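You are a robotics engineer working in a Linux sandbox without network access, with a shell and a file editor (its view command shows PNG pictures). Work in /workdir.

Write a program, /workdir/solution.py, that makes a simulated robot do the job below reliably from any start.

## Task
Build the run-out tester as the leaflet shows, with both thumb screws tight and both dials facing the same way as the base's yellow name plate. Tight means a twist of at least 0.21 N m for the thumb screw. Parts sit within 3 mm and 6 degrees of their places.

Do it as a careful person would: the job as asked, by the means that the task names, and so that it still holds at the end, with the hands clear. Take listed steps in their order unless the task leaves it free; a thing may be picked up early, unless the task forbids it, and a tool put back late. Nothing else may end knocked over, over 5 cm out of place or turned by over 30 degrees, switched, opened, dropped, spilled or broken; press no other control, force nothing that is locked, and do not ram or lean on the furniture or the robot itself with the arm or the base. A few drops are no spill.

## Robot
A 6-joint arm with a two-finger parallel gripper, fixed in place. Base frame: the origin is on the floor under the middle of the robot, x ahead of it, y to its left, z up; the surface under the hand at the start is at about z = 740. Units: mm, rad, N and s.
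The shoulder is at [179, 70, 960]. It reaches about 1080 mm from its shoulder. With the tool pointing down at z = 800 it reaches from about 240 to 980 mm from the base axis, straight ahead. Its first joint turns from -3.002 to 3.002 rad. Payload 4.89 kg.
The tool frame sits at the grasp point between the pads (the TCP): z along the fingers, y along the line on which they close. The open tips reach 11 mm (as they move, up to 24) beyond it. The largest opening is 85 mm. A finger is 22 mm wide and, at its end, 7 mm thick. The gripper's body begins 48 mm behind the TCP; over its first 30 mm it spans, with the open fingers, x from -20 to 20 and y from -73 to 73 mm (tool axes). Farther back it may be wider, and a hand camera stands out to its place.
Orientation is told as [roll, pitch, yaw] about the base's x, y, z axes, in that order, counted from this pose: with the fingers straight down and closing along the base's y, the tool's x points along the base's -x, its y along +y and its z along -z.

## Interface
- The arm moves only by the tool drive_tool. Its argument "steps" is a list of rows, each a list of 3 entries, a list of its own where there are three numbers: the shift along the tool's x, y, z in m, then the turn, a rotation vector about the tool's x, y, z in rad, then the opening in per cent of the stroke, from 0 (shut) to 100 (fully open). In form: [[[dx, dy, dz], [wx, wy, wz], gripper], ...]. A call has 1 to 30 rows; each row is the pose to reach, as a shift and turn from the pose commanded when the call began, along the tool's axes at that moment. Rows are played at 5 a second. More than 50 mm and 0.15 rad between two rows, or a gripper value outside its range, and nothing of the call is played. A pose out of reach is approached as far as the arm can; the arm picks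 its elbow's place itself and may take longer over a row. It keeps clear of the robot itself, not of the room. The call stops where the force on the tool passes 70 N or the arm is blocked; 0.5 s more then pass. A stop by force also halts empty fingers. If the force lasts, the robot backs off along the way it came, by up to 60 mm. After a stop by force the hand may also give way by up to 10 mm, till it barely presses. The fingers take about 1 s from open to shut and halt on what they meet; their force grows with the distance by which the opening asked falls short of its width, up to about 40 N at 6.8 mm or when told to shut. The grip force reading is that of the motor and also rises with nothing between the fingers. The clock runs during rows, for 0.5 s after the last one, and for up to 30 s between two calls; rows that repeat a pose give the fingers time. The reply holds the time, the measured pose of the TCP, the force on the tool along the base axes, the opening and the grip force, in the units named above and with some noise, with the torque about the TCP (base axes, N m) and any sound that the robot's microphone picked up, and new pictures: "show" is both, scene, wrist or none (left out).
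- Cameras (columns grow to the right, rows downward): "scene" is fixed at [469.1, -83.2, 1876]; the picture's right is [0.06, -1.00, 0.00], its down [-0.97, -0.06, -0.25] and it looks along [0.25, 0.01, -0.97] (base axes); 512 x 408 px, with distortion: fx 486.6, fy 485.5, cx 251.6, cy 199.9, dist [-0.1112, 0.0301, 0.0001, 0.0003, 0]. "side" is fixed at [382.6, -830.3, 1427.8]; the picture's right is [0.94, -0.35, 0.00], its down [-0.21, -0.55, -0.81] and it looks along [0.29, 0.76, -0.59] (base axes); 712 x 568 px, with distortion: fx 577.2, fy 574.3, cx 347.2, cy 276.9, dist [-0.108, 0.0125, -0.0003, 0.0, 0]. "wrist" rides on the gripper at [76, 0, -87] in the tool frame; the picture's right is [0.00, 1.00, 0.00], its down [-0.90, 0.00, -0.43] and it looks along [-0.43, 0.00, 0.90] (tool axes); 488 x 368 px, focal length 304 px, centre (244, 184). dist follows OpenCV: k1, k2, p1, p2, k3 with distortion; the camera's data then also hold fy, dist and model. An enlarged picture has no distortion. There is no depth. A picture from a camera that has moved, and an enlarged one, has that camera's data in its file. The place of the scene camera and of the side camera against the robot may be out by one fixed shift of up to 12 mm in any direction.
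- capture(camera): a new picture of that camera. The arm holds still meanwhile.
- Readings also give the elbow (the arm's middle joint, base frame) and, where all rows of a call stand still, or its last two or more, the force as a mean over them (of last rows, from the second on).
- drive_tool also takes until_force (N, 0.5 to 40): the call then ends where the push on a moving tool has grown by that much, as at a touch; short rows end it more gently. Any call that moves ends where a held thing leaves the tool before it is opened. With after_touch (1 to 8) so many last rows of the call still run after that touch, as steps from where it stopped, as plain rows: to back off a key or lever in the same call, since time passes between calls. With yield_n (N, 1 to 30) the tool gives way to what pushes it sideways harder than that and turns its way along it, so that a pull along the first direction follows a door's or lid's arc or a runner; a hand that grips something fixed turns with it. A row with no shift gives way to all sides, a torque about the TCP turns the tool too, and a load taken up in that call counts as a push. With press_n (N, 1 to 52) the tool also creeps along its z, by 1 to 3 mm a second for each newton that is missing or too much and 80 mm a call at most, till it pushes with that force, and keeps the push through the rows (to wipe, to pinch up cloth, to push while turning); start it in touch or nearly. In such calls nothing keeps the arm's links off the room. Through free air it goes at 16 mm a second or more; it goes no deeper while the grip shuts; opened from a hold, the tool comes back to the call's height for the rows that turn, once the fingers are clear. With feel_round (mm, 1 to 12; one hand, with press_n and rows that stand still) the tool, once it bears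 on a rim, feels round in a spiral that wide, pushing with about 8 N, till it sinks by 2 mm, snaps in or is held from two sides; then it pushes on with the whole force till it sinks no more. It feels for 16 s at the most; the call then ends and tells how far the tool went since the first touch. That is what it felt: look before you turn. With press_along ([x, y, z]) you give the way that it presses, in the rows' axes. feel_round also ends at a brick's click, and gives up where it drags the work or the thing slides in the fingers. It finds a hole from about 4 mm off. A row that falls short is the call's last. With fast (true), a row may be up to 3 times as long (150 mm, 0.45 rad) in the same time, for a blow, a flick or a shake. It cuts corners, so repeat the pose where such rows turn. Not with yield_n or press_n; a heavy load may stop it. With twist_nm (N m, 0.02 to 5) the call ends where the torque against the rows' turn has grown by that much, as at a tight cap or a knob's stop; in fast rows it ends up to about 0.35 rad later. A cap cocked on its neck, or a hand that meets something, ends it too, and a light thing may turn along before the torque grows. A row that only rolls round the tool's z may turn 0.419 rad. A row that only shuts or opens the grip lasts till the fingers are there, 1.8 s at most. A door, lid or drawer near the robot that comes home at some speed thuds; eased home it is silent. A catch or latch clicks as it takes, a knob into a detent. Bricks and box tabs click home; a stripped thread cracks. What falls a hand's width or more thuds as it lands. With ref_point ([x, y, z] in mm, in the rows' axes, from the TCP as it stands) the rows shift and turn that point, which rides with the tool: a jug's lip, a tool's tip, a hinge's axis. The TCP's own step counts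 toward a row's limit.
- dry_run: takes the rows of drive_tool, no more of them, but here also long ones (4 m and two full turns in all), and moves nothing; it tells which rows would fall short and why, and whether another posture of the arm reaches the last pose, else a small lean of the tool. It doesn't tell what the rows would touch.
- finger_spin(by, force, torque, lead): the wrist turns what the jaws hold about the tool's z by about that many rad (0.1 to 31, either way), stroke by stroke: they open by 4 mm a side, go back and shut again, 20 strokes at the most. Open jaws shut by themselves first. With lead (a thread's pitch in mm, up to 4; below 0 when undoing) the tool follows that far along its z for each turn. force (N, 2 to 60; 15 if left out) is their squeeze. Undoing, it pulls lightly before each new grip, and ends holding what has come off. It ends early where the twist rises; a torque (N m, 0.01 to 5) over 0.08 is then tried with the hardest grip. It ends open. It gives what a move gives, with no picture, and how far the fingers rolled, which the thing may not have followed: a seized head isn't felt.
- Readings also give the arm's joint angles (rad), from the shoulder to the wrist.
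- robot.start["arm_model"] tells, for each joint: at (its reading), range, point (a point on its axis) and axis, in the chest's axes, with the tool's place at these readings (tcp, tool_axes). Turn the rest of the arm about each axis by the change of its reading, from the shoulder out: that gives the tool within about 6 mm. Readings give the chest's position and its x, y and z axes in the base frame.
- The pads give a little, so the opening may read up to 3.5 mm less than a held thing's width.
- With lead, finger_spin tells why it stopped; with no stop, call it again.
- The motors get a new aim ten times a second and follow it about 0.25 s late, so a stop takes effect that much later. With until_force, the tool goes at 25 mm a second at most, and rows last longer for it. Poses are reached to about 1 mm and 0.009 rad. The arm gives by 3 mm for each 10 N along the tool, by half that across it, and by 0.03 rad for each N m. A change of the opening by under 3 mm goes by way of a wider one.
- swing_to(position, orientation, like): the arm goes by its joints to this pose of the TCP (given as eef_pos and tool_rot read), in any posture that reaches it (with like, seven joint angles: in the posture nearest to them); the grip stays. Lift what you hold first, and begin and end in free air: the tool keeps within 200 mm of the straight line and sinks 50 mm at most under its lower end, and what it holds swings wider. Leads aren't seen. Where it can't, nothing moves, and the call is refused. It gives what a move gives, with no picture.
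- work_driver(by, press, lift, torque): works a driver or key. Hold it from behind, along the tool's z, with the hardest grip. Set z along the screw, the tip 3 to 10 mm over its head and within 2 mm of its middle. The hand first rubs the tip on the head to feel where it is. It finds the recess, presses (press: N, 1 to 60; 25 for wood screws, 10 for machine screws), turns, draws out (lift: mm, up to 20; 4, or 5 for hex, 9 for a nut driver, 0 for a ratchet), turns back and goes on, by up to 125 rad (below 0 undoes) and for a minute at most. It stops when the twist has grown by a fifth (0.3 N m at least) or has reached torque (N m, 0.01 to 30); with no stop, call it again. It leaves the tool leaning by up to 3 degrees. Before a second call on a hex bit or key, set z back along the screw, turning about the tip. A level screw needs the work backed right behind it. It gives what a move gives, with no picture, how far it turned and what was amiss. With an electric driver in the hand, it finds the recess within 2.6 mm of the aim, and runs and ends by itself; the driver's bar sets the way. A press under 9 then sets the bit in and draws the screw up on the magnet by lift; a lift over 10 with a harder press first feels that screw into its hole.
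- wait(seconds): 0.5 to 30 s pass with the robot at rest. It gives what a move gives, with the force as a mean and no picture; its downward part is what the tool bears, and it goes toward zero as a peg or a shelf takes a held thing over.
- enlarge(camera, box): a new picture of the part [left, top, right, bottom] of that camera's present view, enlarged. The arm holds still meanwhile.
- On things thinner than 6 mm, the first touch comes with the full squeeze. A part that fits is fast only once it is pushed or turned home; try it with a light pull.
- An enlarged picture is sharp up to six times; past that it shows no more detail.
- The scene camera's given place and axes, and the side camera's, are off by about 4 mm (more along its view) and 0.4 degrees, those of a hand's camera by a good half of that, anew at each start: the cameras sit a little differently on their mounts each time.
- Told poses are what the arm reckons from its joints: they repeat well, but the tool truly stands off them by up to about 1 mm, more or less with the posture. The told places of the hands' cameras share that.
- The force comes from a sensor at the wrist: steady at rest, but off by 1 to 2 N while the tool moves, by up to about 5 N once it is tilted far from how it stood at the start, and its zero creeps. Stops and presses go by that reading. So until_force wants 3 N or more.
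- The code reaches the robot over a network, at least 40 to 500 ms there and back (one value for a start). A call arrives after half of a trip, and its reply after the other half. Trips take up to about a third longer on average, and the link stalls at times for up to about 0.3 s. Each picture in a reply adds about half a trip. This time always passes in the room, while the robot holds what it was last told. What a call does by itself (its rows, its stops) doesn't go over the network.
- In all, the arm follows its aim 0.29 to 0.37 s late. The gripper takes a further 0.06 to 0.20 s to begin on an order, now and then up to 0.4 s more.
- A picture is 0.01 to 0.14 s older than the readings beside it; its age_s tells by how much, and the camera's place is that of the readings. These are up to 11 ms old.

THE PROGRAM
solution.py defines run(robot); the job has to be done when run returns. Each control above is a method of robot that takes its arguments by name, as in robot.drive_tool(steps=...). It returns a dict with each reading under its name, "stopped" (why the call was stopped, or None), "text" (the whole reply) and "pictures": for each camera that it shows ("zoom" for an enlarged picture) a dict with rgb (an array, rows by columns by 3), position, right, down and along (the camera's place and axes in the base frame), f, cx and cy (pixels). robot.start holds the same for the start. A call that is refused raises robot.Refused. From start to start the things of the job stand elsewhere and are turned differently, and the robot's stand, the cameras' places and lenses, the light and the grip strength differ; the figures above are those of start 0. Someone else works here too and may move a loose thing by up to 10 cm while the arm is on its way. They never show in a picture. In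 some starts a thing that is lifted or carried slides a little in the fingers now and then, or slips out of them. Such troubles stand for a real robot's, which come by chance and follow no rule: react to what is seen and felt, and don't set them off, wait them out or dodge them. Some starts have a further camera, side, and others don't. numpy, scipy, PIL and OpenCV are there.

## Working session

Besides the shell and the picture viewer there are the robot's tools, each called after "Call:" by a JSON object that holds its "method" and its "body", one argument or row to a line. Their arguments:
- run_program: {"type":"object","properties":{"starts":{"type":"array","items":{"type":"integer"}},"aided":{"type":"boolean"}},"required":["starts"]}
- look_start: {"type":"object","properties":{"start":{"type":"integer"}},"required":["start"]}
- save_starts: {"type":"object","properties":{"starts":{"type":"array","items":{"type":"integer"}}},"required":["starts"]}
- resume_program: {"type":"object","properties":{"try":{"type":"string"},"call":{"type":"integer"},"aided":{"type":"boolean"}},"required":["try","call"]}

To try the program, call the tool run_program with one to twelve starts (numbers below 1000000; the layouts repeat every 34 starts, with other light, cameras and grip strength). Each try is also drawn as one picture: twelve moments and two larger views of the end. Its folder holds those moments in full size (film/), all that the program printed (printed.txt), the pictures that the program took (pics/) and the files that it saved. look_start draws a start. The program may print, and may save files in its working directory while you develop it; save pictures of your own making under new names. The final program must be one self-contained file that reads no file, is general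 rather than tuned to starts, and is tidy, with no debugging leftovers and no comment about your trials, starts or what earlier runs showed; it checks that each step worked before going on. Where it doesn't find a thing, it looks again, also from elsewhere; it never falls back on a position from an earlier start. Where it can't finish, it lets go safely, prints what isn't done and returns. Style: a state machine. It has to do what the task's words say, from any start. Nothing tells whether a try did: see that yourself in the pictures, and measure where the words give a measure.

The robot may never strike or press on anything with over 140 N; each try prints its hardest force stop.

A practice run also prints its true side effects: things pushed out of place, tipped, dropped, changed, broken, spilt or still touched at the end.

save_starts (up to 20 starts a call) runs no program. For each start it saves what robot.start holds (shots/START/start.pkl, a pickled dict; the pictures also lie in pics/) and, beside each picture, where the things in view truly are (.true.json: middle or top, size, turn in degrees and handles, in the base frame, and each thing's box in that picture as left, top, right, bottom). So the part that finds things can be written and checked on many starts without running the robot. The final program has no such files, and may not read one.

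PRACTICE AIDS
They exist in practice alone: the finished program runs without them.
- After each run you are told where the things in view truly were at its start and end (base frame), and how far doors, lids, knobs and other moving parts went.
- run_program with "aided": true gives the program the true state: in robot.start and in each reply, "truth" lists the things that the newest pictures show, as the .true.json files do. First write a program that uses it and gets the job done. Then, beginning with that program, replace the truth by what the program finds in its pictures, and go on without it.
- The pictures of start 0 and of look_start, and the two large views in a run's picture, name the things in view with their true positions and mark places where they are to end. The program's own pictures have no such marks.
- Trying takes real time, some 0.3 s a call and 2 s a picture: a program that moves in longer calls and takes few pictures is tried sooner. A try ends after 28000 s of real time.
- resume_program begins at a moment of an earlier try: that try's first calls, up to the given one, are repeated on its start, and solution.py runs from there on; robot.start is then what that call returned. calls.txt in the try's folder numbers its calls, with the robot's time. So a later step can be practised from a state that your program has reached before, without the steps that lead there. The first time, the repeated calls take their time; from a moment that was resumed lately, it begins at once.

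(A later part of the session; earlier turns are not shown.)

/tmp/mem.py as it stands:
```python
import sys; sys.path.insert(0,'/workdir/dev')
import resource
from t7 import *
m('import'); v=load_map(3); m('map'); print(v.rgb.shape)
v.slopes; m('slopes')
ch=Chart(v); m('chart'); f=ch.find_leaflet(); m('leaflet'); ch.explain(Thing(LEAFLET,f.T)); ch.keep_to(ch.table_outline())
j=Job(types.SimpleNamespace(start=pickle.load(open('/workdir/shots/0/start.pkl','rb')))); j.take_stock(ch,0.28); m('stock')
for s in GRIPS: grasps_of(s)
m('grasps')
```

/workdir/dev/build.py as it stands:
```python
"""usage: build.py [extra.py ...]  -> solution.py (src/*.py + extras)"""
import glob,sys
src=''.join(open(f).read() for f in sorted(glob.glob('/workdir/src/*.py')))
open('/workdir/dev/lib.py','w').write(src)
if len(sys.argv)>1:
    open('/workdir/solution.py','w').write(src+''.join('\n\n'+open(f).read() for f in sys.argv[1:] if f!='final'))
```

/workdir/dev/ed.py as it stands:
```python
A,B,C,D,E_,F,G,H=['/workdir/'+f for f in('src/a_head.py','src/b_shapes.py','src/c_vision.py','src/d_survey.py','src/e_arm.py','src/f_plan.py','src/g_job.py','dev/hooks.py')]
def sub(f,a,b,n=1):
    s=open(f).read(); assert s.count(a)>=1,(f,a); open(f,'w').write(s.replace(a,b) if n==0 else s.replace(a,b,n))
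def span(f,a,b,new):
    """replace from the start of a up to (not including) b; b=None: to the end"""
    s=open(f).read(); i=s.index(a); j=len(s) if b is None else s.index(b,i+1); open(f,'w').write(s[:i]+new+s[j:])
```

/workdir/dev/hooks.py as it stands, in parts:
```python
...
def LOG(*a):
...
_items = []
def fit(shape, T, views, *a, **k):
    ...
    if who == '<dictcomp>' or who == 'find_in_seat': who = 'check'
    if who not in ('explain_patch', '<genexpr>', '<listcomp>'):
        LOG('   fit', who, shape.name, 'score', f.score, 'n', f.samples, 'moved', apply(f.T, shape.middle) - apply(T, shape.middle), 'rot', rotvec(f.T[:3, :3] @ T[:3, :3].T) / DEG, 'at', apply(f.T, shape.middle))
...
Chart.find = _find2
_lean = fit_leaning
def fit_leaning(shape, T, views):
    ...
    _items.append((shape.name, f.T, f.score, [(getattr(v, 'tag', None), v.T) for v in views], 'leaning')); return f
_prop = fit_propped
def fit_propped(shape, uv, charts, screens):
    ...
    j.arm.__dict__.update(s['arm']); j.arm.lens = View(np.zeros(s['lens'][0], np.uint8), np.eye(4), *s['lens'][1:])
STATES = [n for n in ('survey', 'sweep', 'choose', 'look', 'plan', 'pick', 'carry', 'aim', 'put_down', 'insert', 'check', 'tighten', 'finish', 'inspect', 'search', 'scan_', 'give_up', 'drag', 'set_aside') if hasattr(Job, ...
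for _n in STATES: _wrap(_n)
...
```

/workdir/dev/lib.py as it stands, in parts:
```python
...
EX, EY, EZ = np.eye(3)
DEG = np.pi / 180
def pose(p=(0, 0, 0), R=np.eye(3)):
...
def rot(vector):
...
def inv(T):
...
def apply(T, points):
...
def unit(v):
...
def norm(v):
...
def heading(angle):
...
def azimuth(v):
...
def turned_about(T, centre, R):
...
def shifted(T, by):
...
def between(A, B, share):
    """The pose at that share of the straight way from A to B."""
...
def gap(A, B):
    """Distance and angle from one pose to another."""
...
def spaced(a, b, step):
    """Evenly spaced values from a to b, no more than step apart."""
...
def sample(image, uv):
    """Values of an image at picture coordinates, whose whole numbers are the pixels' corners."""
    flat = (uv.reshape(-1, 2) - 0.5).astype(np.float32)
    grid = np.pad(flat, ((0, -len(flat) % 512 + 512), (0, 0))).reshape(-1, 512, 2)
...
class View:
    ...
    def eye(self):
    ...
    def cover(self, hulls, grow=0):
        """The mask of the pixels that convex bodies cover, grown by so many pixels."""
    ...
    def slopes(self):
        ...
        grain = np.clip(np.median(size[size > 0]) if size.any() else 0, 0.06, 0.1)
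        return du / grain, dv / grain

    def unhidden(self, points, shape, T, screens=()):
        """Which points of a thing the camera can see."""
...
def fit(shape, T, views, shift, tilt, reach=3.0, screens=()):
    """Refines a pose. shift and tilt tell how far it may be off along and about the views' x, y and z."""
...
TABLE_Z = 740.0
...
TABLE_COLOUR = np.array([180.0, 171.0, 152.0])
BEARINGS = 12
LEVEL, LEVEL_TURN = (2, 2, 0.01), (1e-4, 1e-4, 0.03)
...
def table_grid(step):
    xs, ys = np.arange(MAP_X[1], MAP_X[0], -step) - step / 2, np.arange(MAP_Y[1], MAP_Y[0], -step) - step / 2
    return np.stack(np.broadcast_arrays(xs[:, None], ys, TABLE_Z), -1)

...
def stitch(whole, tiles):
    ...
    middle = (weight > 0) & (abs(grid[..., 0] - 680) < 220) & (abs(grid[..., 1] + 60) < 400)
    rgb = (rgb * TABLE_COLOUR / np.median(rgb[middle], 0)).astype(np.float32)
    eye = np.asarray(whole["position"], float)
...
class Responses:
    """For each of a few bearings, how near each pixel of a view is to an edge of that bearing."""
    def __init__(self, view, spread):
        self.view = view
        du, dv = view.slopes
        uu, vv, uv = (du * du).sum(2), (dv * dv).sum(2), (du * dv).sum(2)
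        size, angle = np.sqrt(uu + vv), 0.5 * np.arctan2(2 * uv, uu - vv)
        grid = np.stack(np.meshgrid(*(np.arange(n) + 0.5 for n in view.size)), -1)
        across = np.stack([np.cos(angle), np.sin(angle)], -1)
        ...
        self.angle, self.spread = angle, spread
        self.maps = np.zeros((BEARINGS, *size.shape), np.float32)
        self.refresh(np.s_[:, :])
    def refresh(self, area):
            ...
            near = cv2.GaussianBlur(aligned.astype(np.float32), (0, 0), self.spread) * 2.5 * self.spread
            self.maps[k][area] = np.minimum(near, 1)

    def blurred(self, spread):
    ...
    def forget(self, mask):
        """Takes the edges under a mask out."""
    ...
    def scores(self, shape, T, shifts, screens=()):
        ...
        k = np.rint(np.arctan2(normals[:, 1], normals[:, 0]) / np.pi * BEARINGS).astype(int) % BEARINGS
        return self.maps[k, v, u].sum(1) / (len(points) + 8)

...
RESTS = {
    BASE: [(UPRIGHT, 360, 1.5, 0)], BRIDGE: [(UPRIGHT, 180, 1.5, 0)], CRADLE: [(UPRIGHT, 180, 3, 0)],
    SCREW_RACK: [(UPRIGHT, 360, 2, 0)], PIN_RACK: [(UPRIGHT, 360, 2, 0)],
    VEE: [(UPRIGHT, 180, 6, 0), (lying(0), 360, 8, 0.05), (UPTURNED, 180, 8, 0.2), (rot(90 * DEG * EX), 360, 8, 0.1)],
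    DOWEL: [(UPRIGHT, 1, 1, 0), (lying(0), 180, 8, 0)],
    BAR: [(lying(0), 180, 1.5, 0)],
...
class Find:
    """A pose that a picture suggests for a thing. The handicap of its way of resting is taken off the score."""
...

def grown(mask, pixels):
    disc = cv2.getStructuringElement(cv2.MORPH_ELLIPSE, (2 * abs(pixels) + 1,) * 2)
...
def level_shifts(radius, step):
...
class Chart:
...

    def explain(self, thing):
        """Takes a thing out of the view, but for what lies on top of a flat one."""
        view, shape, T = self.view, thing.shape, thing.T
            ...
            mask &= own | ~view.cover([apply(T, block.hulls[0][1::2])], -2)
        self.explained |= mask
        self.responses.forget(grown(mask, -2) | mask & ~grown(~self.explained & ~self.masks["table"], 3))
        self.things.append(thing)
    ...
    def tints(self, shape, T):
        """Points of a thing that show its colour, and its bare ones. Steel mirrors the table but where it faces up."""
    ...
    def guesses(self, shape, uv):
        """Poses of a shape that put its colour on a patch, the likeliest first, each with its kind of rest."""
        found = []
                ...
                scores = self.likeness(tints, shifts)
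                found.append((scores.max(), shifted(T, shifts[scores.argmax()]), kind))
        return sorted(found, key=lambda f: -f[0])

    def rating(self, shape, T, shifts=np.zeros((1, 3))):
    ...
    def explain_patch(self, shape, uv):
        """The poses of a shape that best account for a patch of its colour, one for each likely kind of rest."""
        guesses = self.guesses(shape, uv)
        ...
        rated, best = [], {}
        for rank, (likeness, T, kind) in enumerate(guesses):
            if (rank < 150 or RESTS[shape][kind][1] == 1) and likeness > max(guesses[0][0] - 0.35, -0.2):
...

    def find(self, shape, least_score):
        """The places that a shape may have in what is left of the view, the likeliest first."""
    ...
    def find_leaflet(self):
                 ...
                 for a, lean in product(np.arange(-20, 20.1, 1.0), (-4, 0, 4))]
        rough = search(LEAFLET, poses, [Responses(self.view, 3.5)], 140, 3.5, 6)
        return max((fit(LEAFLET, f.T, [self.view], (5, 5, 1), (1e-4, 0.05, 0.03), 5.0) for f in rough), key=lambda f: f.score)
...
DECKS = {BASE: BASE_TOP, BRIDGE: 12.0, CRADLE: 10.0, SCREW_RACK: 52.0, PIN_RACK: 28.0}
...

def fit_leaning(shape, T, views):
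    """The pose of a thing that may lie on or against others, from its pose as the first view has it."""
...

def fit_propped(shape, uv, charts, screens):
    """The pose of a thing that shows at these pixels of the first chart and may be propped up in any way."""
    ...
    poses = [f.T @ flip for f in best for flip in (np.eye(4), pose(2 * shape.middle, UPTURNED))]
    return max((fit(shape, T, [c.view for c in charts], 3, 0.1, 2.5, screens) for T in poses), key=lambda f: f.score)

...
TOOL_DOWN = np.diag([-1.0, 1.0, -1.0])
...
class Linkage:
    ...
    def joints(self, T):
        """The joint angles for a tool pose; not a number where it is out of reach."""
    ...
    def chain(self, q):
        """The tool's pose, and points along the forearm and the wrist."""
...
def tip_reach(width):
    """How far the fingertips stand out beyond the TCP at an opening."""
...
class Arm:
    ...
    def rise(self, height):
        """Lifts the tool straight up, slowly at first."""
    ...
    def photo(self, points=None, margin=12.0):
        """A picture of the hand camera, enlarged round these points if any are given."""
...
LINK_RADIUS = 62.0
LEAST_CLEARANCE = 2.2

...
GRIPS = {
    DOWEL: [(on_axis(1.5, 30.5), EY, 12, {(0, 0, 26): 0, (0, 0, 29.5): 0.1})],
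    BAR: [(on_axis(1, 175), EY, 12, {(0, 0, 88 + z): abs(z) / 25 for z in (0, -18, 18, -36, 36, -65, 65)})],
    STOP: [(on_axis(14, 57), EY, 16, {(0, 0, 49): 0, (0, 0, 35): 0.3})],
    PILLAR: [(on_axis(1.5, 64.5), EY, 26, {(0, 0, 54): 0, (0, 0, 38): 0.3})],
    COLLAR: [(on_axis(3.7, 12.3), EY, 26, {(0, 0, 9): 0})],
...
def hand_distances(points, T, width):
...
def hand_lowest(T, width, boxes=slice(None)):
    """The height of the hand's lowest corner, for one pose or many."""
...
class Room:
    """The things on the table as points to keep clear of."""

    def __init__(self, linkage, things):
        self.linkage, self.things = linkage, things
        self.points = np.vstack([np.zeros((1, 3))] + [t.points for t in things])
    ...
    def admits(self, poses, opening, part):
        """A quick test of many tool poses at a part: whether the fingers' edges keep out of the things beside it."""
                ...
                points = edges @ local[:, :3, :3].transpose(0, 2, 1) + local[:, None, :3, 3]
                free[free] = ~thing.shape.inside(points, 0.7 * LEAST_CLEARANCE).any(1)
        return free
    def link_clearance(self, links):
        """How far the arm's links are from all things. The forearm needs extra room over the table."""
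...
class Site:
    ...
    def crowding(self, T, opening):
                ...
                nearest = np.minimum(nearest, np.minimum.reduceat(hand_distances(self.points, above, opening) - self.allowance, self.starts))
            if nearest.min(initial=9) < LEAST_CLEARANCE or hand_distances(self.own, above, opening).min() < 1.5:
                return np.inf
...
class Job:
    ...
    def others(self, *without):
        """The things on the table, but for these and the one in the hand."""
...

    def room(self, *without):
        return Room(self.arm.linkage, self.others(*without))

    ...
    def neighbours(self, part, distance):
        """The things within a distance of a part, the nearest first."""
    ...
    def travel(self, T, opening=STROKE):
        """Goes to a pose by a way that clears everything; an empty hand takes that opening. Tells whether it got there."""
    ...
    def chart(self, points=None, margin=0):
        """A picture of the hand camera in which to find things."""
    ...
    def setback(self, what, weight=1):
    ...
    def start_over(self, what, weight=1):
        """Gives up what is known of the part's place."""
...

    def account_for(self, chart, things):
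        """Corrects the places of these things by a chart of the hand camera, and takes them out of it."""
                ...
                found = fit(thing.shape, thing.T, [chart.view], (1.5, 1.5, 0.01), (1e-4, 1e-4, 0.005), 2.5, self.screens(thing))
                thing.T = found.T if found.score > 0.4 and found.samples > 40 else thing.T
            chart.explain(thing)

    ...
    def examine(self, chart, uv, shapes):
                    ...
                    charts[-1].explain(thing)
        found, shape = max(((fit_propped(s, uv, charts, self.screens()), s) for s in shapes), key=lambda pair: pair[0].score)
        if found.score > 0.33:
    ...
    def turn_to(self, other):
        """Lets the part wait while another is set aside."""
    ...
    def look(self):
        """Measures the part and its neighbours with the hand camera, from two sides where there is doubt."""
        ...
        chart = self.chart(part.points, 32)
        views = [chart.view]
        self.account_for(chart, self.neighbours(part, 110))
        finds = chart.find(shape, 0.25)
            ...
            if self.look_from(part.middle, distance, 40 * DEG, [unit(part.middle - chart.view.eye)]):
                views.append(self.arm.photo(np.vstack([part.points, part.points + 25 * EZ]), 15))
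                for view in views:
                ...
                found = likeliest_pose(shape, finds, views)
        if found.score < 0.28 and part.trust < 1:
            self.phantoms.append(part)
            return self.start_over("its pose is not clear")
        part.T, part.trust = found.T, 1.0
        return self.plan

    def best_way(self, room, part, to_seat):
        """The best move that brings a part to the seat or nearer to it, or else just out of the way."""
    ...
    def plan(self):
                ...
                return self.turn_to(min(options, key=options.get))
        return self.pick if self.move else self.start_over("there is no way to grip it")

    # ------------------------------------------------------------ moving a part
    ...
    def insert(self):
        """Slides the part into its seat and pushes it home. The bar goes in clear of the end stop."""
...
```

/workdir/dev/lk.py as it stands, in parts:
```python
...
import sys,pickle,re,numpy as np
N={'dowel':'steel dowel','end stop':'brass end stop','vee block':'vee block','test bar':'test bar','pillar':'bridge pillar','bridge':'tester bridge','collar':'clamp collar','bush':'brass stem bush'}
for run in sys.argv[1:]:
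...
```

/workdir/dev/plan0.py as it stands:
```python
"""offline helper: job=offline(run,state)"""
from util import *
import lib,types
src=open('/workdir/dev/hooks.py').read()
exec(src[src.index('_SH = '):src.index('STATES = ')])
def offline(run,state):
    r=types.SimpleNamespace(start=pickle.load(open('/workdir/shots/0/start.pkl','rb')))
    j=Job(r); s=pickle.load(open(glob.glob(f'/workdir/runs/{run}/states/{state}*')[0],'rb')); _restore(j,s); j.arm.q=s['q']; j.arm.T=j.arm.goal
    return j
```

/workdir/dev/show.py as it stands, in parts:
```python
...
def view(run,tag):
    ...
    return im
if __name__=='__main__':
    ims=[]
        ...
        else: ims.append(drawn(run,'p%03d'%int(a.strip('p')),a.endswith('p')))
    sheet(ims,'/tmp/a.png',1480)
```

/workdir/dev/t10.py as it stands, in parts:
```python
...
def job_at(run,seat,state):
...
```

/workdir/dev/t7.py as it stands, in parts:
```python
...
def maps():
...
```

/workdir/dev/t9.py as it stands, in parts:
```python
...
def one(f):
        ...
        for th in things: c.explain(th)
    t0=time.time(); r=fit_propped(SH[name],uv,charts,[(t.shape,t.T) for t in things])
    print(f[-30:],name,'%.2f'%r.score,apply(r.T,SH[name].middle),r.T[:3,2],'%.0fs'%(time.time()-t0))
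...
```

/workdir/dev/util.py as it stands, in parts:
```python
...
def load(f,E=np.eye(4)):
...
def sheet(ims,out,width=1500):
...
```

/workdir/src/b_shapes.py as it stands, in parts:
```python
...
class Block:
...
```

```bash
cd /workdir/dev; python3 - <<'E'
from ed import *
# ---- nudging
open(F,'a').write('''

def pushing_poses(part, way):
    """Tool poses from which the shut fingertips are about to push a part that way, and their costs."""
    side, points = np.cross(EZ, way), part.points[::len(part.points) // 250 + 1]
    centre, floor, tip = points.mean(0), part.points[:, 2].min(), tip_reach(0)
    span = max(7, abs((points - centre) @ side).max() - 8)
    offsets, heights = np.array(list(product(spaced(-span, span, max(3.5, span / 5)), (2.5, 5, 8)))).T
    box, poses, costs = np.array([(-9.5, -6, tip - 20), (9.5, 6, tip - 1.5)]), [], []
    for yaw, lean, tilt in product(np.arange(0, 360, 90) * DEG, *[np.arange(-45, 46, 15) * DEG] * 2):
        R = rot(lean * side) @ rot(tilt * way) @ rot((azimuth(way) + yaw) * EZ) @ TOOL_DOWN
        at = centre - tip * R[:, 2] + np.outer(offsets, side)
        at[:, 2] = floor + heights - hand_lowest(pose(R=R), 0)
        crossings = (((points - at[:, None]) @ R)[:, :, None] - box) / (way @ R + 1e-9)
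        enter, leave = crossings.min(2).max(2), crossings.max(2).min(2)
        enter[enter > leave] = np.inf
        for p, offset, first, touch in zip(at, offsets, enter.min(1), points[enter.argmin(1)]):
            if np.isfinite(first):
                poses.append(pose(p + (first - 5) * way, R))
                costs.append(lean ** 2 + tilt ** 2 + abs(offset) / span + 0.12 * (touch[2] - floor))
    return np.array(poses), np.array(costs)


def best_push(room, part, table, misses):
    """The tool's poses before and after a push that gives a part more room or brings it within reach, or None."""
    points, shoulder, options = part.points[::5], room.linkage.shoulder, []
    fixed = Room(room.linkage, [t for t in room.things if t.built or t.shape not in GRIPS])

    def ease(shift):
        space = np.minimum(fixed.tree.query(points + shift)[0], room.tree.query(points + shift)[0] + 12)
        rim = cv2.pointPolygonTest(table[:, :2].astype(np.float32), (part.middle + shift)[:2], True)
        return np.minimum(space, 30).mean() - 0.4 * max(0, norm((part.middle + shift - shoulder)[:2]) - 880) - max(0, 50 - rim)

    for way in map(heading, np.arange(0, 360, 15) * DEG):
        free = next((s for s in range(2, 60, 2) if sunk_share(points + s * way, room.things, 0.5) > sunk_share(points, room.things, 0.5)), 60)
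        gain, distance = max((ease(s * way) - ease(0) - 0.05 * s, s) for s in range(0, free, 2))
        if gain > 1:
            poses, costs = pushing_poses(part, way)
            ends = poses + pose((distance + 4) * way) - np.eye(4)
            reached = [np.isfinite(room.linkage.joints(P)[:, 0]) for P in (poses, ends, poses + pose(30 * EZ) - np.eye(4))]
            good = np.all(reached, 0) & room.admits(poses, 0, part)
            options += [(cost - 3 * np.log(gain), T, end) for cost, T, end in zip(costs[good], poses[good], ends[good])]
    near = room.points[norm(room.points - part.middle) < part.shape.radius + 200]
    for _, T, end in sorted(options, key=lambda o: o[0])[:1500]:
        descent = [shifted(T, rise * EZ) for rise in (0, 14, 30)]
        if (all(gap(T, miss)[0] > 8 for miss in misses) and all(hand_distances(points, P, 0).min() > 2 for P in descent)
                and all(hand_distances(near, P, 0).min(initial=9) > LEAST_CLEARANCE for P in (*descent, between(T, end, 0.5), end))
                and room.link_clearance(room.linkage.chain(room.linkage.joints(T))[1]) > 6):
            return T, end
    return None
''')
sub(G,'''        return self.pick if self.move else self.start_over("there is no way to grip it")
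''','''        return self.pick if self.move else self.nudge

    def nudge(self):
        """Pushes a part that cannot be gripped to where it can be, or else makes room round it."""
        arm, part = self.arm, self.part
        push = best_push(self.room(part), part, self.table, self.misses)
        if push is None:
            for other in filter(self.movable, self.neighbours(part, 45)):
                return self.turn_to(other)
            return self.start_over("there is no way to grip it", 2)
        start, end = push
        self.setback("it has to be pushed clear")
        self.misses.append(start)
        if self.travel(shifted(start, 30 * EZ), 0):
            arm.line(start, 3.0, until_force=5)
            if gap(arm.T, start)[0] < 2.5:
                arm.line(end, 2.0, until_force=12)
                part.T = shifted(part.T, (arm.T - start)[:3, 3] * [0.8, 0.8, 0])
                arm.line(shifted(arm.goal, 4 * unit((start - end)[:3, 3])), 2.0, rest=0)
            arm.rise(30)
        return self.look
''')
# ---- judging poses
sub(D,'''def grown(mask, pixels):''','''def sunk_share(points, things, depth=2.0):
    """The share of these points that are so deep inside the table or other things."""
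    return np.any([points[:, 2] < TABLE_Z - depth] + [t.shape.inside(apply(inv(t.T), points), -depth) for t in things], 0).mean()


def grown(mask, pixels):''')
span(D,'def fit_leaning(','def fit_propped(','''def merit(shape, found, charts, others):
    """A fit's score with what the colours add to it, less what it sinks into other things."""
    likeness = np.mean([c.likeness(c.tints(shape, found.T), np.zeros((1, 3))) for c in charts])
    return found.score + 0.3 * likeness - 2 * sunk_share(apply(found.T, shape.points), others)


def leaning_poses(shape, T, charts):
    """The likeliest poses of a thing that may lie on or against others, from its pose as the first chart has it."""
    middle, step = apply(T, shape.middle), min(2.5 / shape.radius, 6 * DEG)
    sight = unit(charts[0].view.eye - middle)
    rises = np.arange(max(TABLE_Z - apply(T, shape.points)[:, 2].min() - 1, -55), 55, 0.8)
    shifts = (level_shifts(1.7, 0.8)[:, None] + rises[:, None] * sight / sight[2]).reshape(-1, 3)
    tilts = level_shifts(26 * DEG, step)
    if shape.round and abs(T[2, 2]) < 0.7:
        tilts = np.outer(np.arange(-30 * DEG, 30 * DEG, step / 2), unit(np.cross(EZ, T[:3, 2])))
    elif shape is BRIDGE:
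        tilts = np.outer(np.arange(-8 * DEG, 8 * DEG, step / 2), T[:3, 1])
    found = []
    for tilt in tilts:
        P = turned_about(T, middle, rot(tilt))
        scores = np.mean([c.rating(shape, P, shifts) for c in charts], 0)
        scores[apply(P, shape.points)[:, 2].min() + shifts[:, 2] < TABLE_Z - 2.5] = -1
        found.append((scores.max(), shifted(P, shifts[scores.argmax()])))
    return [P for _, P in sorted(found, key=lambda f: -f[0])[:5]]


def likeliest_pose(shape, finds, charts, others):
    """Which of the poses that the first chart suggests, or which leaning one near them, all the charts bear out best."""
    views, screens = [c.view for c in charts], [(t.shape, t.T) for t in others]
    fits = [(fit(shape, f.T, views, LEVEL, LEVEL_TURN, 1.5, screens), f.handicap) for f in finds]
    plain = max(fits, key=lambda pair: merit(shape, pair[0], charts, others) - pair[1])[0]
    for T in leaning_poses(shape, plain.T, charts):
        leaning = fit(shape, T, views, 3, 0.1, 2.0, screens)
        points = apply(leaning.T, shape.points)
        propped = abs(points - apply(plain.T, shape.points))[:, 2].max() > 3 and sunk_share(points + 8 * EZ * (points[:, 2:] < TABLE_Z + 4), others, -3.5) > 0
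        fits.append((leaning, 0.05 if propped else 0.22))
    return max(fits, key=lambda pair: merit(shape, pair[0], charts, others) - pair[1])[0]


''')
sub(D,"sunk_share(points + 8 * EZ * (points[:, 2:] < TABLE_Z + 4), others, -3.5) > 0","touches(points, others)")
sub(D,'''def grown(mask, pixels):''','''def touches(points, things):
    return any(t.shape.inside(apply(inv(t.T), points), 3.5).any() for t in things)


def grown(mask, pixels):''')
sub(D,"def fit_propped(shape, uv, charts, screens):","def fit_propped(shape, uv, charts, others):")
sub(D,'''    return max((fit(shape, T, [c.view for c in charts], 3, 0.1, 2.5, screens) for T in poses), key=lambda f: f.score)''',
'''    fits = [fit(shape, T, [c.view for c in charts], 3, 0.1, 2.5, [(t.shape, t.T) for t in others]) for T in poses]
    return max(fits, key=lambda f: merit(shape, f, charts, others))''')
sub(G,"fit_propped(s, uv, charts, self.screens())","fit_propped(s, uv, charts, self.others())")
sub(D,'''found.append((scores.max(), shifted(T, shifts[scores.argmax()]), kind))
        return sorted(found''','''found.append((scores.max(), shifted(T, shifts[scores.argmax()]), kind, level))
        return sorted(found''')
sub(D,"each with its kind of rest.","each with its kind of rest and its level.")
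span(D,'        for rank, (likeness, T, kind) in enumerate(guesses):','    def find(self','''        decks = [t for t in self.things if t.shape in DECKS and t.shape is not shape]
        for rank, (likeness, T, kind, level) in enumerate(guesses):
            if (rank < 150 or RESTS[shape][kind][1] == 1) and likeness > max(guesses[0][0] - 0.35, -0.2):
                scores = self.rating(shape, T, shifts)
                T = shifted(T, shifts[scores.argmax()])
                sunk = min(sunk_share(apply(T, shape.points[::5]), decks), 0.1)
                rated.append((scores.max() - RESTS[shape][kind][3] - sunk, T, (kind, level), sunk))
        rated.sort(key=lambda r: -r[0])
        for rank, (score, T, rest, sunk) in enumerate(rated):
            if rank < (8 if shape.radius > 80 else 3) or rest not in best and score > rated[0][0] - 0.15:
                fitted, handicap = fit(shape, T, [self.view], (3, 3, 0.01), (1e-4, 1e-4, 0.05), 2.0).T, RESTS[shape][rest[0]][3]
                options = [Find(T, score, handicap), Find(fitted, self.rating(shape, fitted)[0] + 0.01 - handicap - sunk, handicap)]
                best[rest] = max(options + [best.get(rest, options[0])], key=lambda f: f.score)
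        return list(best.values())

''')
sub(D,"one for each likely kind of rest.","one for each likely kind of rest and level.")
span(G,"                views.append(self.arm.photo(np.vstack([part.points, part.points + 25 * EZ]), 15))","        if found.score < 0.28 and part.trust < 1:",'''                slanted = self.chart(np.vstack([part.points, part.points + 25 * EZ]), 15)
                for thing in near:
                    slanted.explain(thing, part)
                found = likeliest_pose(shape, finds, [chart, slanted], near)
''')
sub(G,'''        views = [chart.view]
        self.account_for(chart, self.neighbours(part, 110))''','''        views, near = [chart.view], self.neighbours(part, 110)
        self.account_for(chart, near, part)''')
sub(G,'def account_for(self, chart, things):','def account_for(self, chart, things, spare=None):')
sub(G,'''found.samples > 40 else thing.T
            chart.explain(thing)''','''found.samples > 40 else thing.T
            chart.explain(thing, spare)''')
sub(D,'''    def explain(self, thing):
        """Takes a thing out of the view, but for what lies on top of a flat one."""''','''    def explain(self, thing, spare=None):
        """Takes a thing out of the view, but for what lies on top of a flat one and for a thing to spare in front of it."""''')
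sub(D,'''        self.explained |= mask
        self.responses.forget(grown''','''        if spare:
            ahead = spare.points[view.unhidden(spare.points, spare.shape, spare.T, [(shape, T)])]
            mask &= ~(view.cover([ahead] * (len(ahead) > 2), 2) & view.cover(spare.shape.hulls(spare.T), 2))
        self.explained |= mask
        self.responses.forget(grown''')
# ---- memory
sub(D,"grid = np.stack(np.meshgrid(*(np.arange(n) + 0.5 for n in view.size)), -1)","grid = np.stack(np.meshgrid(*(np.arange(0.5, n, dtype=np.float32) for n in view.size)), -1)")
sub(D,"self.maps = np.zeros((BEARINGS, *size.shape), np.float32)","self.maps = np.zeros((BEARINGS, *size.shape), np.uint8)")
sub(D,"self.maps[k][area] = np.minimum(near, 1)","self.maps[k][area] = 255 * np.minimum(near, 1)")
sub(D,"return self.maps[k, v, u].sum(1) / (len(points) + 8)","return self.maps[k, v, u].sum(1) / (255 * (len(points) + 8))")
sub(D,"[Responses(self.view, 3.5)]","[self.responses.blurred(3.5)]")
sub(D,'''        du, dv = view.slopes
        uu, vv, uv = (du * du).sum(2), (dv * dv).sum(2), (du * dv).sum(2)
''','''        du, dv = view.slopes
        uu, vv, uv = (np.einsum("ijk,ijk->ij", a, b) for a, b in ((du, du), (dv, dv), (du, dv)))
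''')
sub(D,"    return np.stack(np.broadcast_arrays(xs[:, None], ys, TABLE_Z), -1)","    return np.stack(np.broadcast_arrays(xs[:, None], ys, TABLE_Z), -1, dtype=np.float32)")
sub(D,"    rgb = (rgb * TABLE_COLOUR / np.median(rgb[middle], 0)).astype(np.float32)","    rgb *= TABLE_COLOUR / np.median(rgb[middle], 0)")
sub(C,'''    flat = (uv.reshape(-1, 2) - 0.5).astype(np.float32)''','''    flat = uv.reshape(-1, 2).astype(np.float32) - 0.5''')
sub(C,"        return du / grain, dv / grain","        return du / np.float32(grain), dv / np.float32(grain)")
span(H,"_lean = fit_leaning","_prop = fit_propped",'''_lk = likeliest_pose
def likeliest_pose(shape, finds, charts, others):
    _pk.dump((shape.name, [(f.T, f.score, f.handicap) for f in finds], [c.view.tag for c in charts], [(t.shape.name, t.T) for t in others]), open('likely%03d.pkl' % _N['photo'], 'wb'))
    f = _lk(shape, finds, charts, others); LOG('   likeliest', f.score, apply(f.T, shape.middle), 'z', f.T[:3, 2])
    _items.append((shape.name, f.T, f.score, [(c.view.tag, c.view.T) for c in charts], 'final')); return f
''')
sub(H,"if who not in ('explain_patch', '<genexpr>', '<listcomp>'):","if who not in ('explain_patch', '<genexpr>', '<listcomp>', 'likeliest_pose', 'fit_propped'):")
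sub(H,"'drag', 'set_aside'","'nudge', 'set_aside'")
sub('/workdir/dev/t9.py',"[(t.shape,t.T) for t in things])","things)")
E
cd ..; python3 dev/build.py; python3 /tmp/mem.py
cat > dev/t11.py <<'E'
from t10 import *
for c in CASES:
    j=job_at(*c); p=j.part; room=j.room(p); t=time.time()
    r=best_push(room,p,j.table,[])
    print(p.shape.name,p.middle,'%.1fs'%(time.time()-t))
    if r:
        T,e=r; d=(e-T)[:3,3]; print('  tip',apply(T,tip_reach(0)*EZ),'z',T[:3,2],'y',T[:3,1],'push',d)
        p.T=shifted(p.T,d-4*unit(d)); m=j.best_way(room,p,True); print('  then',m and (m.cost,m.aside))
E
cd dev; python3 t11.py
```

```text
import 86 MB 86
map 121 MB 121
(1229, 2001, 3)
slopes 274 MB 247
chart 388 MB 370
leaflet 388 MB 371
stock 388 MB 373
grasps 388 MB 375
dowel [906.02 316.68 756.  ] 5.7s
test bar [913.96 -86.46 746.  ] 8.1s
  tip [ 920.45 -187.47  749.72] z [ 0.31 -0.17 -0.93] y [-0.92 -0.31 -0.25] push [-13.46  50.23   0.  ]
  then None
thumb screw [1030.3  -363.83  750.17] 12.3s
  tip [1052.35 -362.9   752.78] z [ 0.68 -0.18 -0.71] y [-0.26 -0.97 -0.  ] push [-59.89  16.05   0.  ]
  then (np.float64(6.192052517142029), True)
```

```bash
cd /workdir/dev; cat > /tmp/d.py <<'E'
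import sys; sys.path.insert(0,'/workdir/dev')
from t10 import *
j=job_at(*CASES[1]); p=j.part; room=j.room(p); L=[t for t in j.things if t.shape is LEAFLET][0]; print(L.T)
print('gap',cKDTree(L.points).query(p.points[::200])[0])
near = room.points[norm(room.points - p.middle) < 300]
for a in (165,180):
    way=heading(a*DEG); poses,costs=pushing_poses(p,way); ok=room.admits(poses,0,p); r=np.isfinite(room.linkage.joints(poses)[:,0])
    print(a,len(poses),ok.sum(),r.sum(),(ok&r).sum())
    for T,c in list(zip(poses[ok&r],costs[ok&r]))[:12]: print('  %.2f'%c,apply(T,tip_reach(0)*EZ),T[:3,2],[round(hand_distances(near,shifted(T,h*EZ),0).min(),1) for h in (0,14,30)],round(hand_distances(p.points,T,0).min(),1), room.link_clearance(room.linkage.chain(room.linkage.joints(T))[1]))
E
python3 /tmp/d.py
```

```text
[[  1.     0.03   0.02 930.18]
 [ -0.03   1.    -0.   -41.55]
 [ -0.02   0.     1.   737.81]
 [  0.     0.     0.     1.  ]]
gap [16.07 13.17 20.28 10.62 10.54]
165 3740 85 1850 31
  2.17 [920.12 -55.34 752.97] [ 0.01  0.73 -0.68] [np.float64(0.0), np.float64(0.0), np.float64(0.0)] 0.0 14.381535309061235
  1.97 [ 916.54 -103.54  752.97] [ 0.01  0.73 -0.68] [np.float64(0.0), np.float64(0.0), np.float64(0.0)] 0.0 16.273735613444018
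  1.62 [ 916.79 -103.61  751.47] [-0.09  0.54 -0.84] [np.float64(0.0), np.float64(0.0), np.float64(0.0)] 0.0 15.665383173113597
  2.17 [ 920.72 -104.66  755.48] [ 0.52  0.59 -0.61] [np.float64(4.1), np.float64(6.8), np.float64(14.9)] 0.0 18.583220849178232
  2.97 [ 914.54 -168.56  755.48] [ 0.16 -0.77 -0.61] [np.float64(0.0), np.float64(0.0), np.float64(3.8)] 0.0 33.77099442087888
  2.51 [ 918.96 -104.19  757.03] [ 0.67  0.55 -0.5 ] [np.float64(0.0), np.float64(7.4), np.float64(11.5)] 0.0 -6.689695027446305
  3.31 [ 924.88 -171.33  757.03] [ 0.67  0.55 -0.5 ] [np.float64(0.0), np.float64(0.0), np.float64(0.0)] 2.0 -12.139577098732232
  2.31 [917.95 -87.53 757.03] [ 0.3  -0.81 -0.5 ] [np.float64(0.0), np.float64(0.9), np.float64(6.5)] 0.0 -8.987801031198387
  2.57 [925.65 -24.04 754.45] [ 0.01  0.73 -0.68] [np.float64(0.0), np.float64(0.0), np.float64(0.0)] 0.0 11.389199332480828
  1.97 [923.83 -72.72 754.45] [ 0.01  0.73 -0.68] [np.float64(0.0), np.float64(0.0), np.float64(0.0)] 0.0 11.258154652684667
  1.97 [ 921.54 -104.88  754.45] [ 0.01  0.73 -0.68] [np.float64(0.0), np.float64(0.0), np.float64(0.0)] 0.0 12.529621327495718
  2.29 [ 916.63 -169.12  750.5 ] [ 0.13  0.48 -0.87] [np.float64(0.0), np.float64(0.0), np.float64(4.9)] 0.0 51.719977389656464
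180 3740 128 1979 24
  2.22 [ 912.97 -150.54  751.47] [-0.22 -0.5  -0.84] [np.float64(0.0), np.float64(0.0), np.float64(0.0)] 0.0 0.5883500140548961
  2.42 [ 914.34 -166.56  751.47] [-0.22 -0.5  -0.84] [np.float64(0.0), np.float64(0.0), np.float64(0.0)] 0.0 -0.9176735646631471
  2.77 [ 915.27 -166.56  752.97] [-0.18 -0.71 -0.68] [np.float64(0.0), np.float64(0.0), np.float64(0.0)] 0.0 -7.813822142316674
  2.97 [ 915.36 -166.56  755.48] [ 0.35  0.71 -0.61] [np.float64(0.0), np.float64(0.0), np.float64(13.9)] 0.0 15.539111132171655
  2.22 [ 916.91 -150.54  752.25] [-0.22 -0.5  -0.84] [np.float64(0.0), np.float64(0.0), np.float64(0.0)] 0.0 -2.3612094130733396
  2.42 [ 918.29 -166.56  752.25] [-0.22 -0.5  -0.84] [np.float64(0.0), np.float64(0.0), np.float64(0.0)] 0.0 -3.8227008454176357
  2.57 [ 918.4  -150.54  754.45] [-0.18 -0.71 -0.68] [np.float64(0.0), np.float64(0.0), np.float64(0.0)] 0.0 -9.52738625593615
  1.62 [ 915.87 -102.48  751.47] [-0.22 -0.5  -0.84] [np.float64(0.0), np.float64(0.0), np.float64(0.0)] 0.0 -0.7094328708252604
  1.82 [ 917.1  -118.5   751.47] [-0.22 -0.5  -0.84] [np.float64(0.0), np.float64(0.0), np.float64(0.0)] 0.0 -2.09085879740892
  2.22 [ 912.97 -150.54  751.47] [-0.22 -0.5  -0.84] [np.float64(0.0), np.float64(0.0), np.float64(0.0)] 0.0 0.5883500140548961
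  2.42 [ 914.34 -166.56  751.47] [-0.22 -0.5  -0.84] [np.float64(0.0), np.float64(0.0), np.float64(0.0)] 0.0 -0.9176735646631471
  2.17 [919.37 -54.43 752.97] [-0.18 -0.71 -0.68] [np.float64(0.0), np.float64(0.0), np.float64(0.0)] 0.0 -8.95240882543699
```

```bash
cd /workdir/dev; python3 - <<'E'
from ed import *
span(F,'def pushing_poses(','def best_push(','''def first_touches(points, way, box):
    """How far a box, given in the points' frame, goes along a way before it meets each of them."""
    crossings = (points[..., None, :] - box) / (way + 1e-9)
    enter, leave = crossings.min(-2).max(-1), crossings.max(-2).min(-1)
    return np.where(enter < leave, enter, np.inf)


def pushing_poses(part, way):
    """Tool poses from which the shut fingertips are about to push a part that way, and their costs."""
    side, points = np.cross(EZ, way), part.points[part.shape.normals @ (way @ part.T[:3, :3]) < -0.2]
    centre, floor, tip = part.points.mean(0), part.points[:, 2].min(), tip_reach(0)
    span, points = max(7, abs((points - centre) @ side).max() - 8), points[::len(points) // 500 + 1]
    offsets, heights = np.array(list(product(spaced(-span, span, max(3.5, span / 4)), (2.5, 6, 9)))).T
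    box, poses, costs = np.array([(-11, -7.5, tip - 20), (11, 7.5, tip)]), [], []
    for yaw, lean, tilt in product(np.arange(0, 360, 90) * DEG, np.arange(-45, 46, 15) * DEG, np.arange(-30, 31, 15) * DEG):
        R = rot(lean * side) @ rot(tilt * way) @ rot((azimuth(way) + yaw) * EZ) @ TOOL_DOWN
        at = centre - tip * R[:, 2] + np.outer(offsets, side)
        at[:, 2] = floor + heights - hand_lowest(pose(R=R), 0)
        grazes, hits = (first_touches((points - at[:, None]) @ R, way @ R, box + [[inset], [-inset]]) for inset in (-0.5, 1.5))
        for p, offset, graze, hit, touch in zip(at, offsets, grazes.min(1), hits.min(1), points[grazes.argmin(1)]):
            if hit < graze + 8:
                poses.append(pose(p + (graze - 2) * way, R))
                costs.append(lean ** 2 + 2 * tilt ** 2 + abs(offset) / span + 0.12 * (touch[2] - floor))
    return np.array(poses), np.array(costs)


''')
sub(F,"all(hand_distances(points, P, 0).min() > 2 for P in descent)","all(hand_distances(part.points, P, 0).min() > 1.5 for P in descent)")
sub(F,"> LEAST_CLEARANCE for P in (*descent","> room.margin for P in (*descent")
sub(F,'''    """The things on the table as points to keep clear of."""

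    def __init__(self, linkage, things):
        self.linkage, self.things = linkage, things''','''    """The things on the table as points from which the fingers keep a margin."""

    def __init__(self, linkage, things, margin=USUAL_MARGIN):
        self.linkage, self.things, self.margin = linkage, things, margin''')
sub(F,"0.7 * LEAST_CLEARANCE","0.7 * self.margin")
sub(F,"nearest.min(initial=9) < LEAST_CLEARANCE","nearest.min(initial=9) < self.room.margin")
sub(F,"LEAST_CLEARANCE = 2.2","USUAL_MARGIN, LEAST_MARGIN = 2.2, 1.2")
sub(G,'''        return self.pick if self.move else self.nudge
''','''        if not self.move and len(self.misses) % 4 < 2:
            self.move = self.best_way(self.room(part, margin=LEAST_MARGIN), part, to_seat)
        return self.pick if self.move else self.nudge
''')
sub(G,'''    def room(self, *without):
        return Room(self.arm.linkage, self.others(*without))''','''    def room(self, *without, margin=USUAL_MARGIN):
        return Room(self.arm.linkage, self.others(*without), margin)''')
sub(G,"push = best_push(self.room(part), part,","push = best_push(self.room(part, margin=LEAST_MARGIN), part,")
sub(G,'''        part.T, part.trust = found.T, 1.0
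''','''        part.T, part.trust = found.T, 1.0
        if shape.round and abs(part.T[2, 2]) > 0.9 and near:
            part.T = turned_about(part.T, part.middle, rot((azimuth(near[0].T[:3, 0]) - azimuth(part.T[:3, 0])) * EZ))
''')
E
cd ..; python3 dev/build.py; cd dev; cat >> t11.py <<'E'
j=job_at(*CASES[0]); p=j.part; n=j.neighbours(p,20)[0]
p.T = turned_about(p.T, p.middle, rot((azimuth(n.T[:3, 0]) - azimuth(p.T[:3, 0])) * EZ))
for mg in (2.2,1.2):
    m=j.best_way(j.room(p,margin=mg),p,True); print(mg,m and (m.cost,m.aside,m.take.cost,m.take.opening,m.take.T[:3,2],apply(inv(m.take.T),p.middle)))
E
sed -i 's/room=j.room(p); t=/room=j.room(p,margin=1.2); t=/' t11.py; python3 t11.py
```

```text
dowel [906.02 316.68 756.  ] 3.2s
test bar [913.96 -86.46 746.  ] 10.7s
  tip [928.8  -86.46 752.75] z [ 0.5  -0.   -0.87] y [ 0.87 -0.    0.5 ] push [-18.   0.   0.]
  then None
thumb screw [1030.3  -363.83  750.17] 17.1s
  tip [1050.89 -365.94  753.78] z [ 0.68 -0.18 -0.71] y [-0.26 -0.97 -0.  ] push [-59.89  16.05   0.  ]
  then (np.float64(6.192052517142029), True)
2.2 (np.float64(5.376447620685516), False, np.float64(2.046687855089501), np.float64(28.0), array([ 0.13,  0.01, -0.99]), array([ 9.31,  0.  , 28.41]))
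1.2 (np.float64(5.376447620685516), False, np.float64(2.046687855089501), np.float64(28.0), array([ 0.13,  0.01, -0.99]), array([ 9.31,  0.  , 28.41]))
```

```bash
cd /workdir/dev; cat > t12.py <<'E'
"""replay look states offline: t12.py RUN... [filter]"""
from plan0 import *
from show import view
import re, multiprocessing as mp
NAMES={'dowel':'steel dowel','end stop':'brass end stop','vee block':'vee block','test bar':'test bar','pillar':'bridge pillar','bridge':'tester bridge','collar':'clamp collar','bush':'brass stem bush'}
def cases(run):
    out=[];cur=None
    for l in open(f'/workdir/runs/{run}/log.txt'):
        if l.startswith('=='):
            cur=None
            if l.startswith('== look'): cur=[run,'%04d_look'%int(l.split('call')[1].split()[0]),[]]; out.append(cur)
        elif cur and 'photo p' in l: cur[2].append(l.split()[1])
    return [c for c in out if c[2]]
def one(c):
    run,state,tags=c; j=offline(run,state); j.misses=[]; j.phantoms=[]; j.obstacles=lambda:[]; todo=list(tags); p=j.part; t0=time.time()
    j.look_from=lambda *a:bool(todo); j.arm.photo=lambda *a:view(run,todo.pop(0)); j.setback=lambda *a:None
    old=view(run,tags[0]).d
    nxt=j.look(); tr=[t for t in pickle.load(open(f'/workdir/runs/{run}/truth.pkl','rb')) if t['name']==NAMES.get(p.shape.name)]
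    s='%s %s %-11s %s z %s %s %.0fs'%(run[4:],tags,p.shape.name,p.middle,p.T[:3,2],nxt.__name__,time.time()-t0); bad=nxt.__name__!='plan'
    if tr:
        t=min(tr,key=lambda t:norm(t['centre']-p.middle)); e=p.middle-t['centre']; s+=' err %s tilt %s'%(e,t['tilt']); bad|=norm(e[:2])>2 or abs(e[2])>1.5
    else:
        f=f'/workdir/runs/{run}/pose%02d.pkl'%j.seats.index(j.seat)
        if os.path.exists(f): T=pickle.load(open(f,'rb'))[1]; e=p.middle-apply(T,p.shape.middle); s+=' vs old %s'%e; bad|=norm(e)>1
    ims=[overlay(view(run,t),[(p.shape,p.T)],1,pad=20,label=run[9:]+t) for t in tags]
    return s,bad,len(tags)>1,ims
if __name__=='__main__':
    cs=[c for r in sys.argv[1:] if 'start' in r for c in cases(r) if len(c[2])>1 or 'all' in sys.argv]
    R=mp.Pool(2).map(one,cs,1); print(len(R),'cases')
    for s,bad,two,_ in R:
        if bad or 'v' in sys.argv: print('BAD' if bad else '   ',s)
    sheet(sum([r[3] for r in R if r[1] or 'v' in sys.argv],[]) or [np.zeros((9,9,3),np.uint8)],'/tmp/a.png')
E
time python3 t12.py 014_start{1,2,4,6,9,10,18}
```

```text
36 cases
BAD start9 ['p020', 'p021'] test bar    [698.35 -34.5  763.16] z [ 0.  1. -0.] plan 4s err [-0.65  0.5   3.16] tilt 7
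real	1m53.382s
user	3m30.234s
sys	0m0.951s
```

```bash
cd /workdir/dev; python3 t12.py 014_start{4,9,1} v | cut -c1-170; grep POSE ../runs/014_start9/log.txt | grep bar
```

```text
17 cases
    start4 ['p018', 'p019'] test bar    [792.97 -73.21 758.  ] z [ 0.05  1.   -0.  ] plan 6s err [-0.03 -0.21  0.  ] tilt 0
    start4 ['p022', 'p023'] bridge      [807.43 -80.52 746.  ] z [-0.  0.  1.] plan 4s err [ 0.43  0.48 -0.  ] tilt 0
    start4 ['p027', 'p028'] thumb screw [ 887.79 -343.31  750.17] z [ 0.09 -0.99  0.1 ] plan 3s vs old [0. 0. 0.]
    start9 ['p014', 'p015'] dowel       [756.19 -29.22 768.  ] z [-0. -0.  1.] plan 3s err [ 0.19 -0.22  0.  ] tilt 0
    start9 ['p018', 'p019'] end stop    [740.87  18.23 769.  ] z [-0.  0.  1.] plan 3s err [-0.13 -0.77  0.  ] tilt 0
BAD start9 ['p020', 'p021'] test bar    [698.35 -34.5  763.16] z [ 0.  1. -0.] plan 5s err [-0.65  0.5   3.16] tilt 7
    start9 ['p022', 'p023'] pillar      [ 588.64 -357.35  776.5 ] z [ 0. -0.  1.] plan 5s err [-0.36 -0.35  0.5 ] tilt 0
    start9 ['p025', 'p026'] bridge      [766.06 -23.39 746.  ] z [-0. -0.  1.] plan 5s err [-0.94 -0.39  0.  ] tilt 0
    start9 ['p029', 'p030'] thumb screw [ 633.08 -218.24  750.17] z [-0.81 -0.58  0.1 ] plan 3s vs old [-0. -0.  0.]
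    start9 ['p031', 'p032'] thumb screw [ 372.59 -325.94  750.17] z [-0.56  0.82  0.1 ] plan 3s vs old [ 0.  0. -0.]
    start9 ['p037', 'p038'] dial        [ 734.5  -187.03  748.8 ] z [ 0.88 -0.47  0.  ] plan 16s vs old [0. 0. 0.]
    start1 ['p021', 'p022'] bridge      [915.28 -98.62 746.  ] z [-0. -0.  1.] plan 4s err [0.28 0.38 0.  ] tilt 0
    start1 ['p024', 'p025'] collar      [ 849.64 -191.51  747.15] z [-0.    0.02  1.  ] plan 3s err [0.64 0.49 1.15] tilt 0
    start1 ['p026', 'p027'] thumb screw [ 788.72 -489.66  750.17] z [-0.88  0.46  0.1 ] plan 4s vs old [ 0.01 -0.   -0.  ]
    start1 ['p028', 'p029'] thumb screw [ 542.8  -478.49  750.17] z [0.24 0.96 0.1 ] plan 3s vs old [-0. -0. -0.]
    start1 ['p033', 'p034'] dial        [ 594.05 -515.85  748.8 ] z [-0.85  0.52  0.  ] plan 14s vs old [0. 0. 0.]
    start1 ['p035', 'p036'] dial        [ 866.71 -221.25  757.65] z [ 0.64 -0.77  0.01] plan 13s vs old [ 0. -0. -0.]
POSE test bar [698.34 -34.44 763.32] z [ 0.  1. -0.] nb ['cradle']
```

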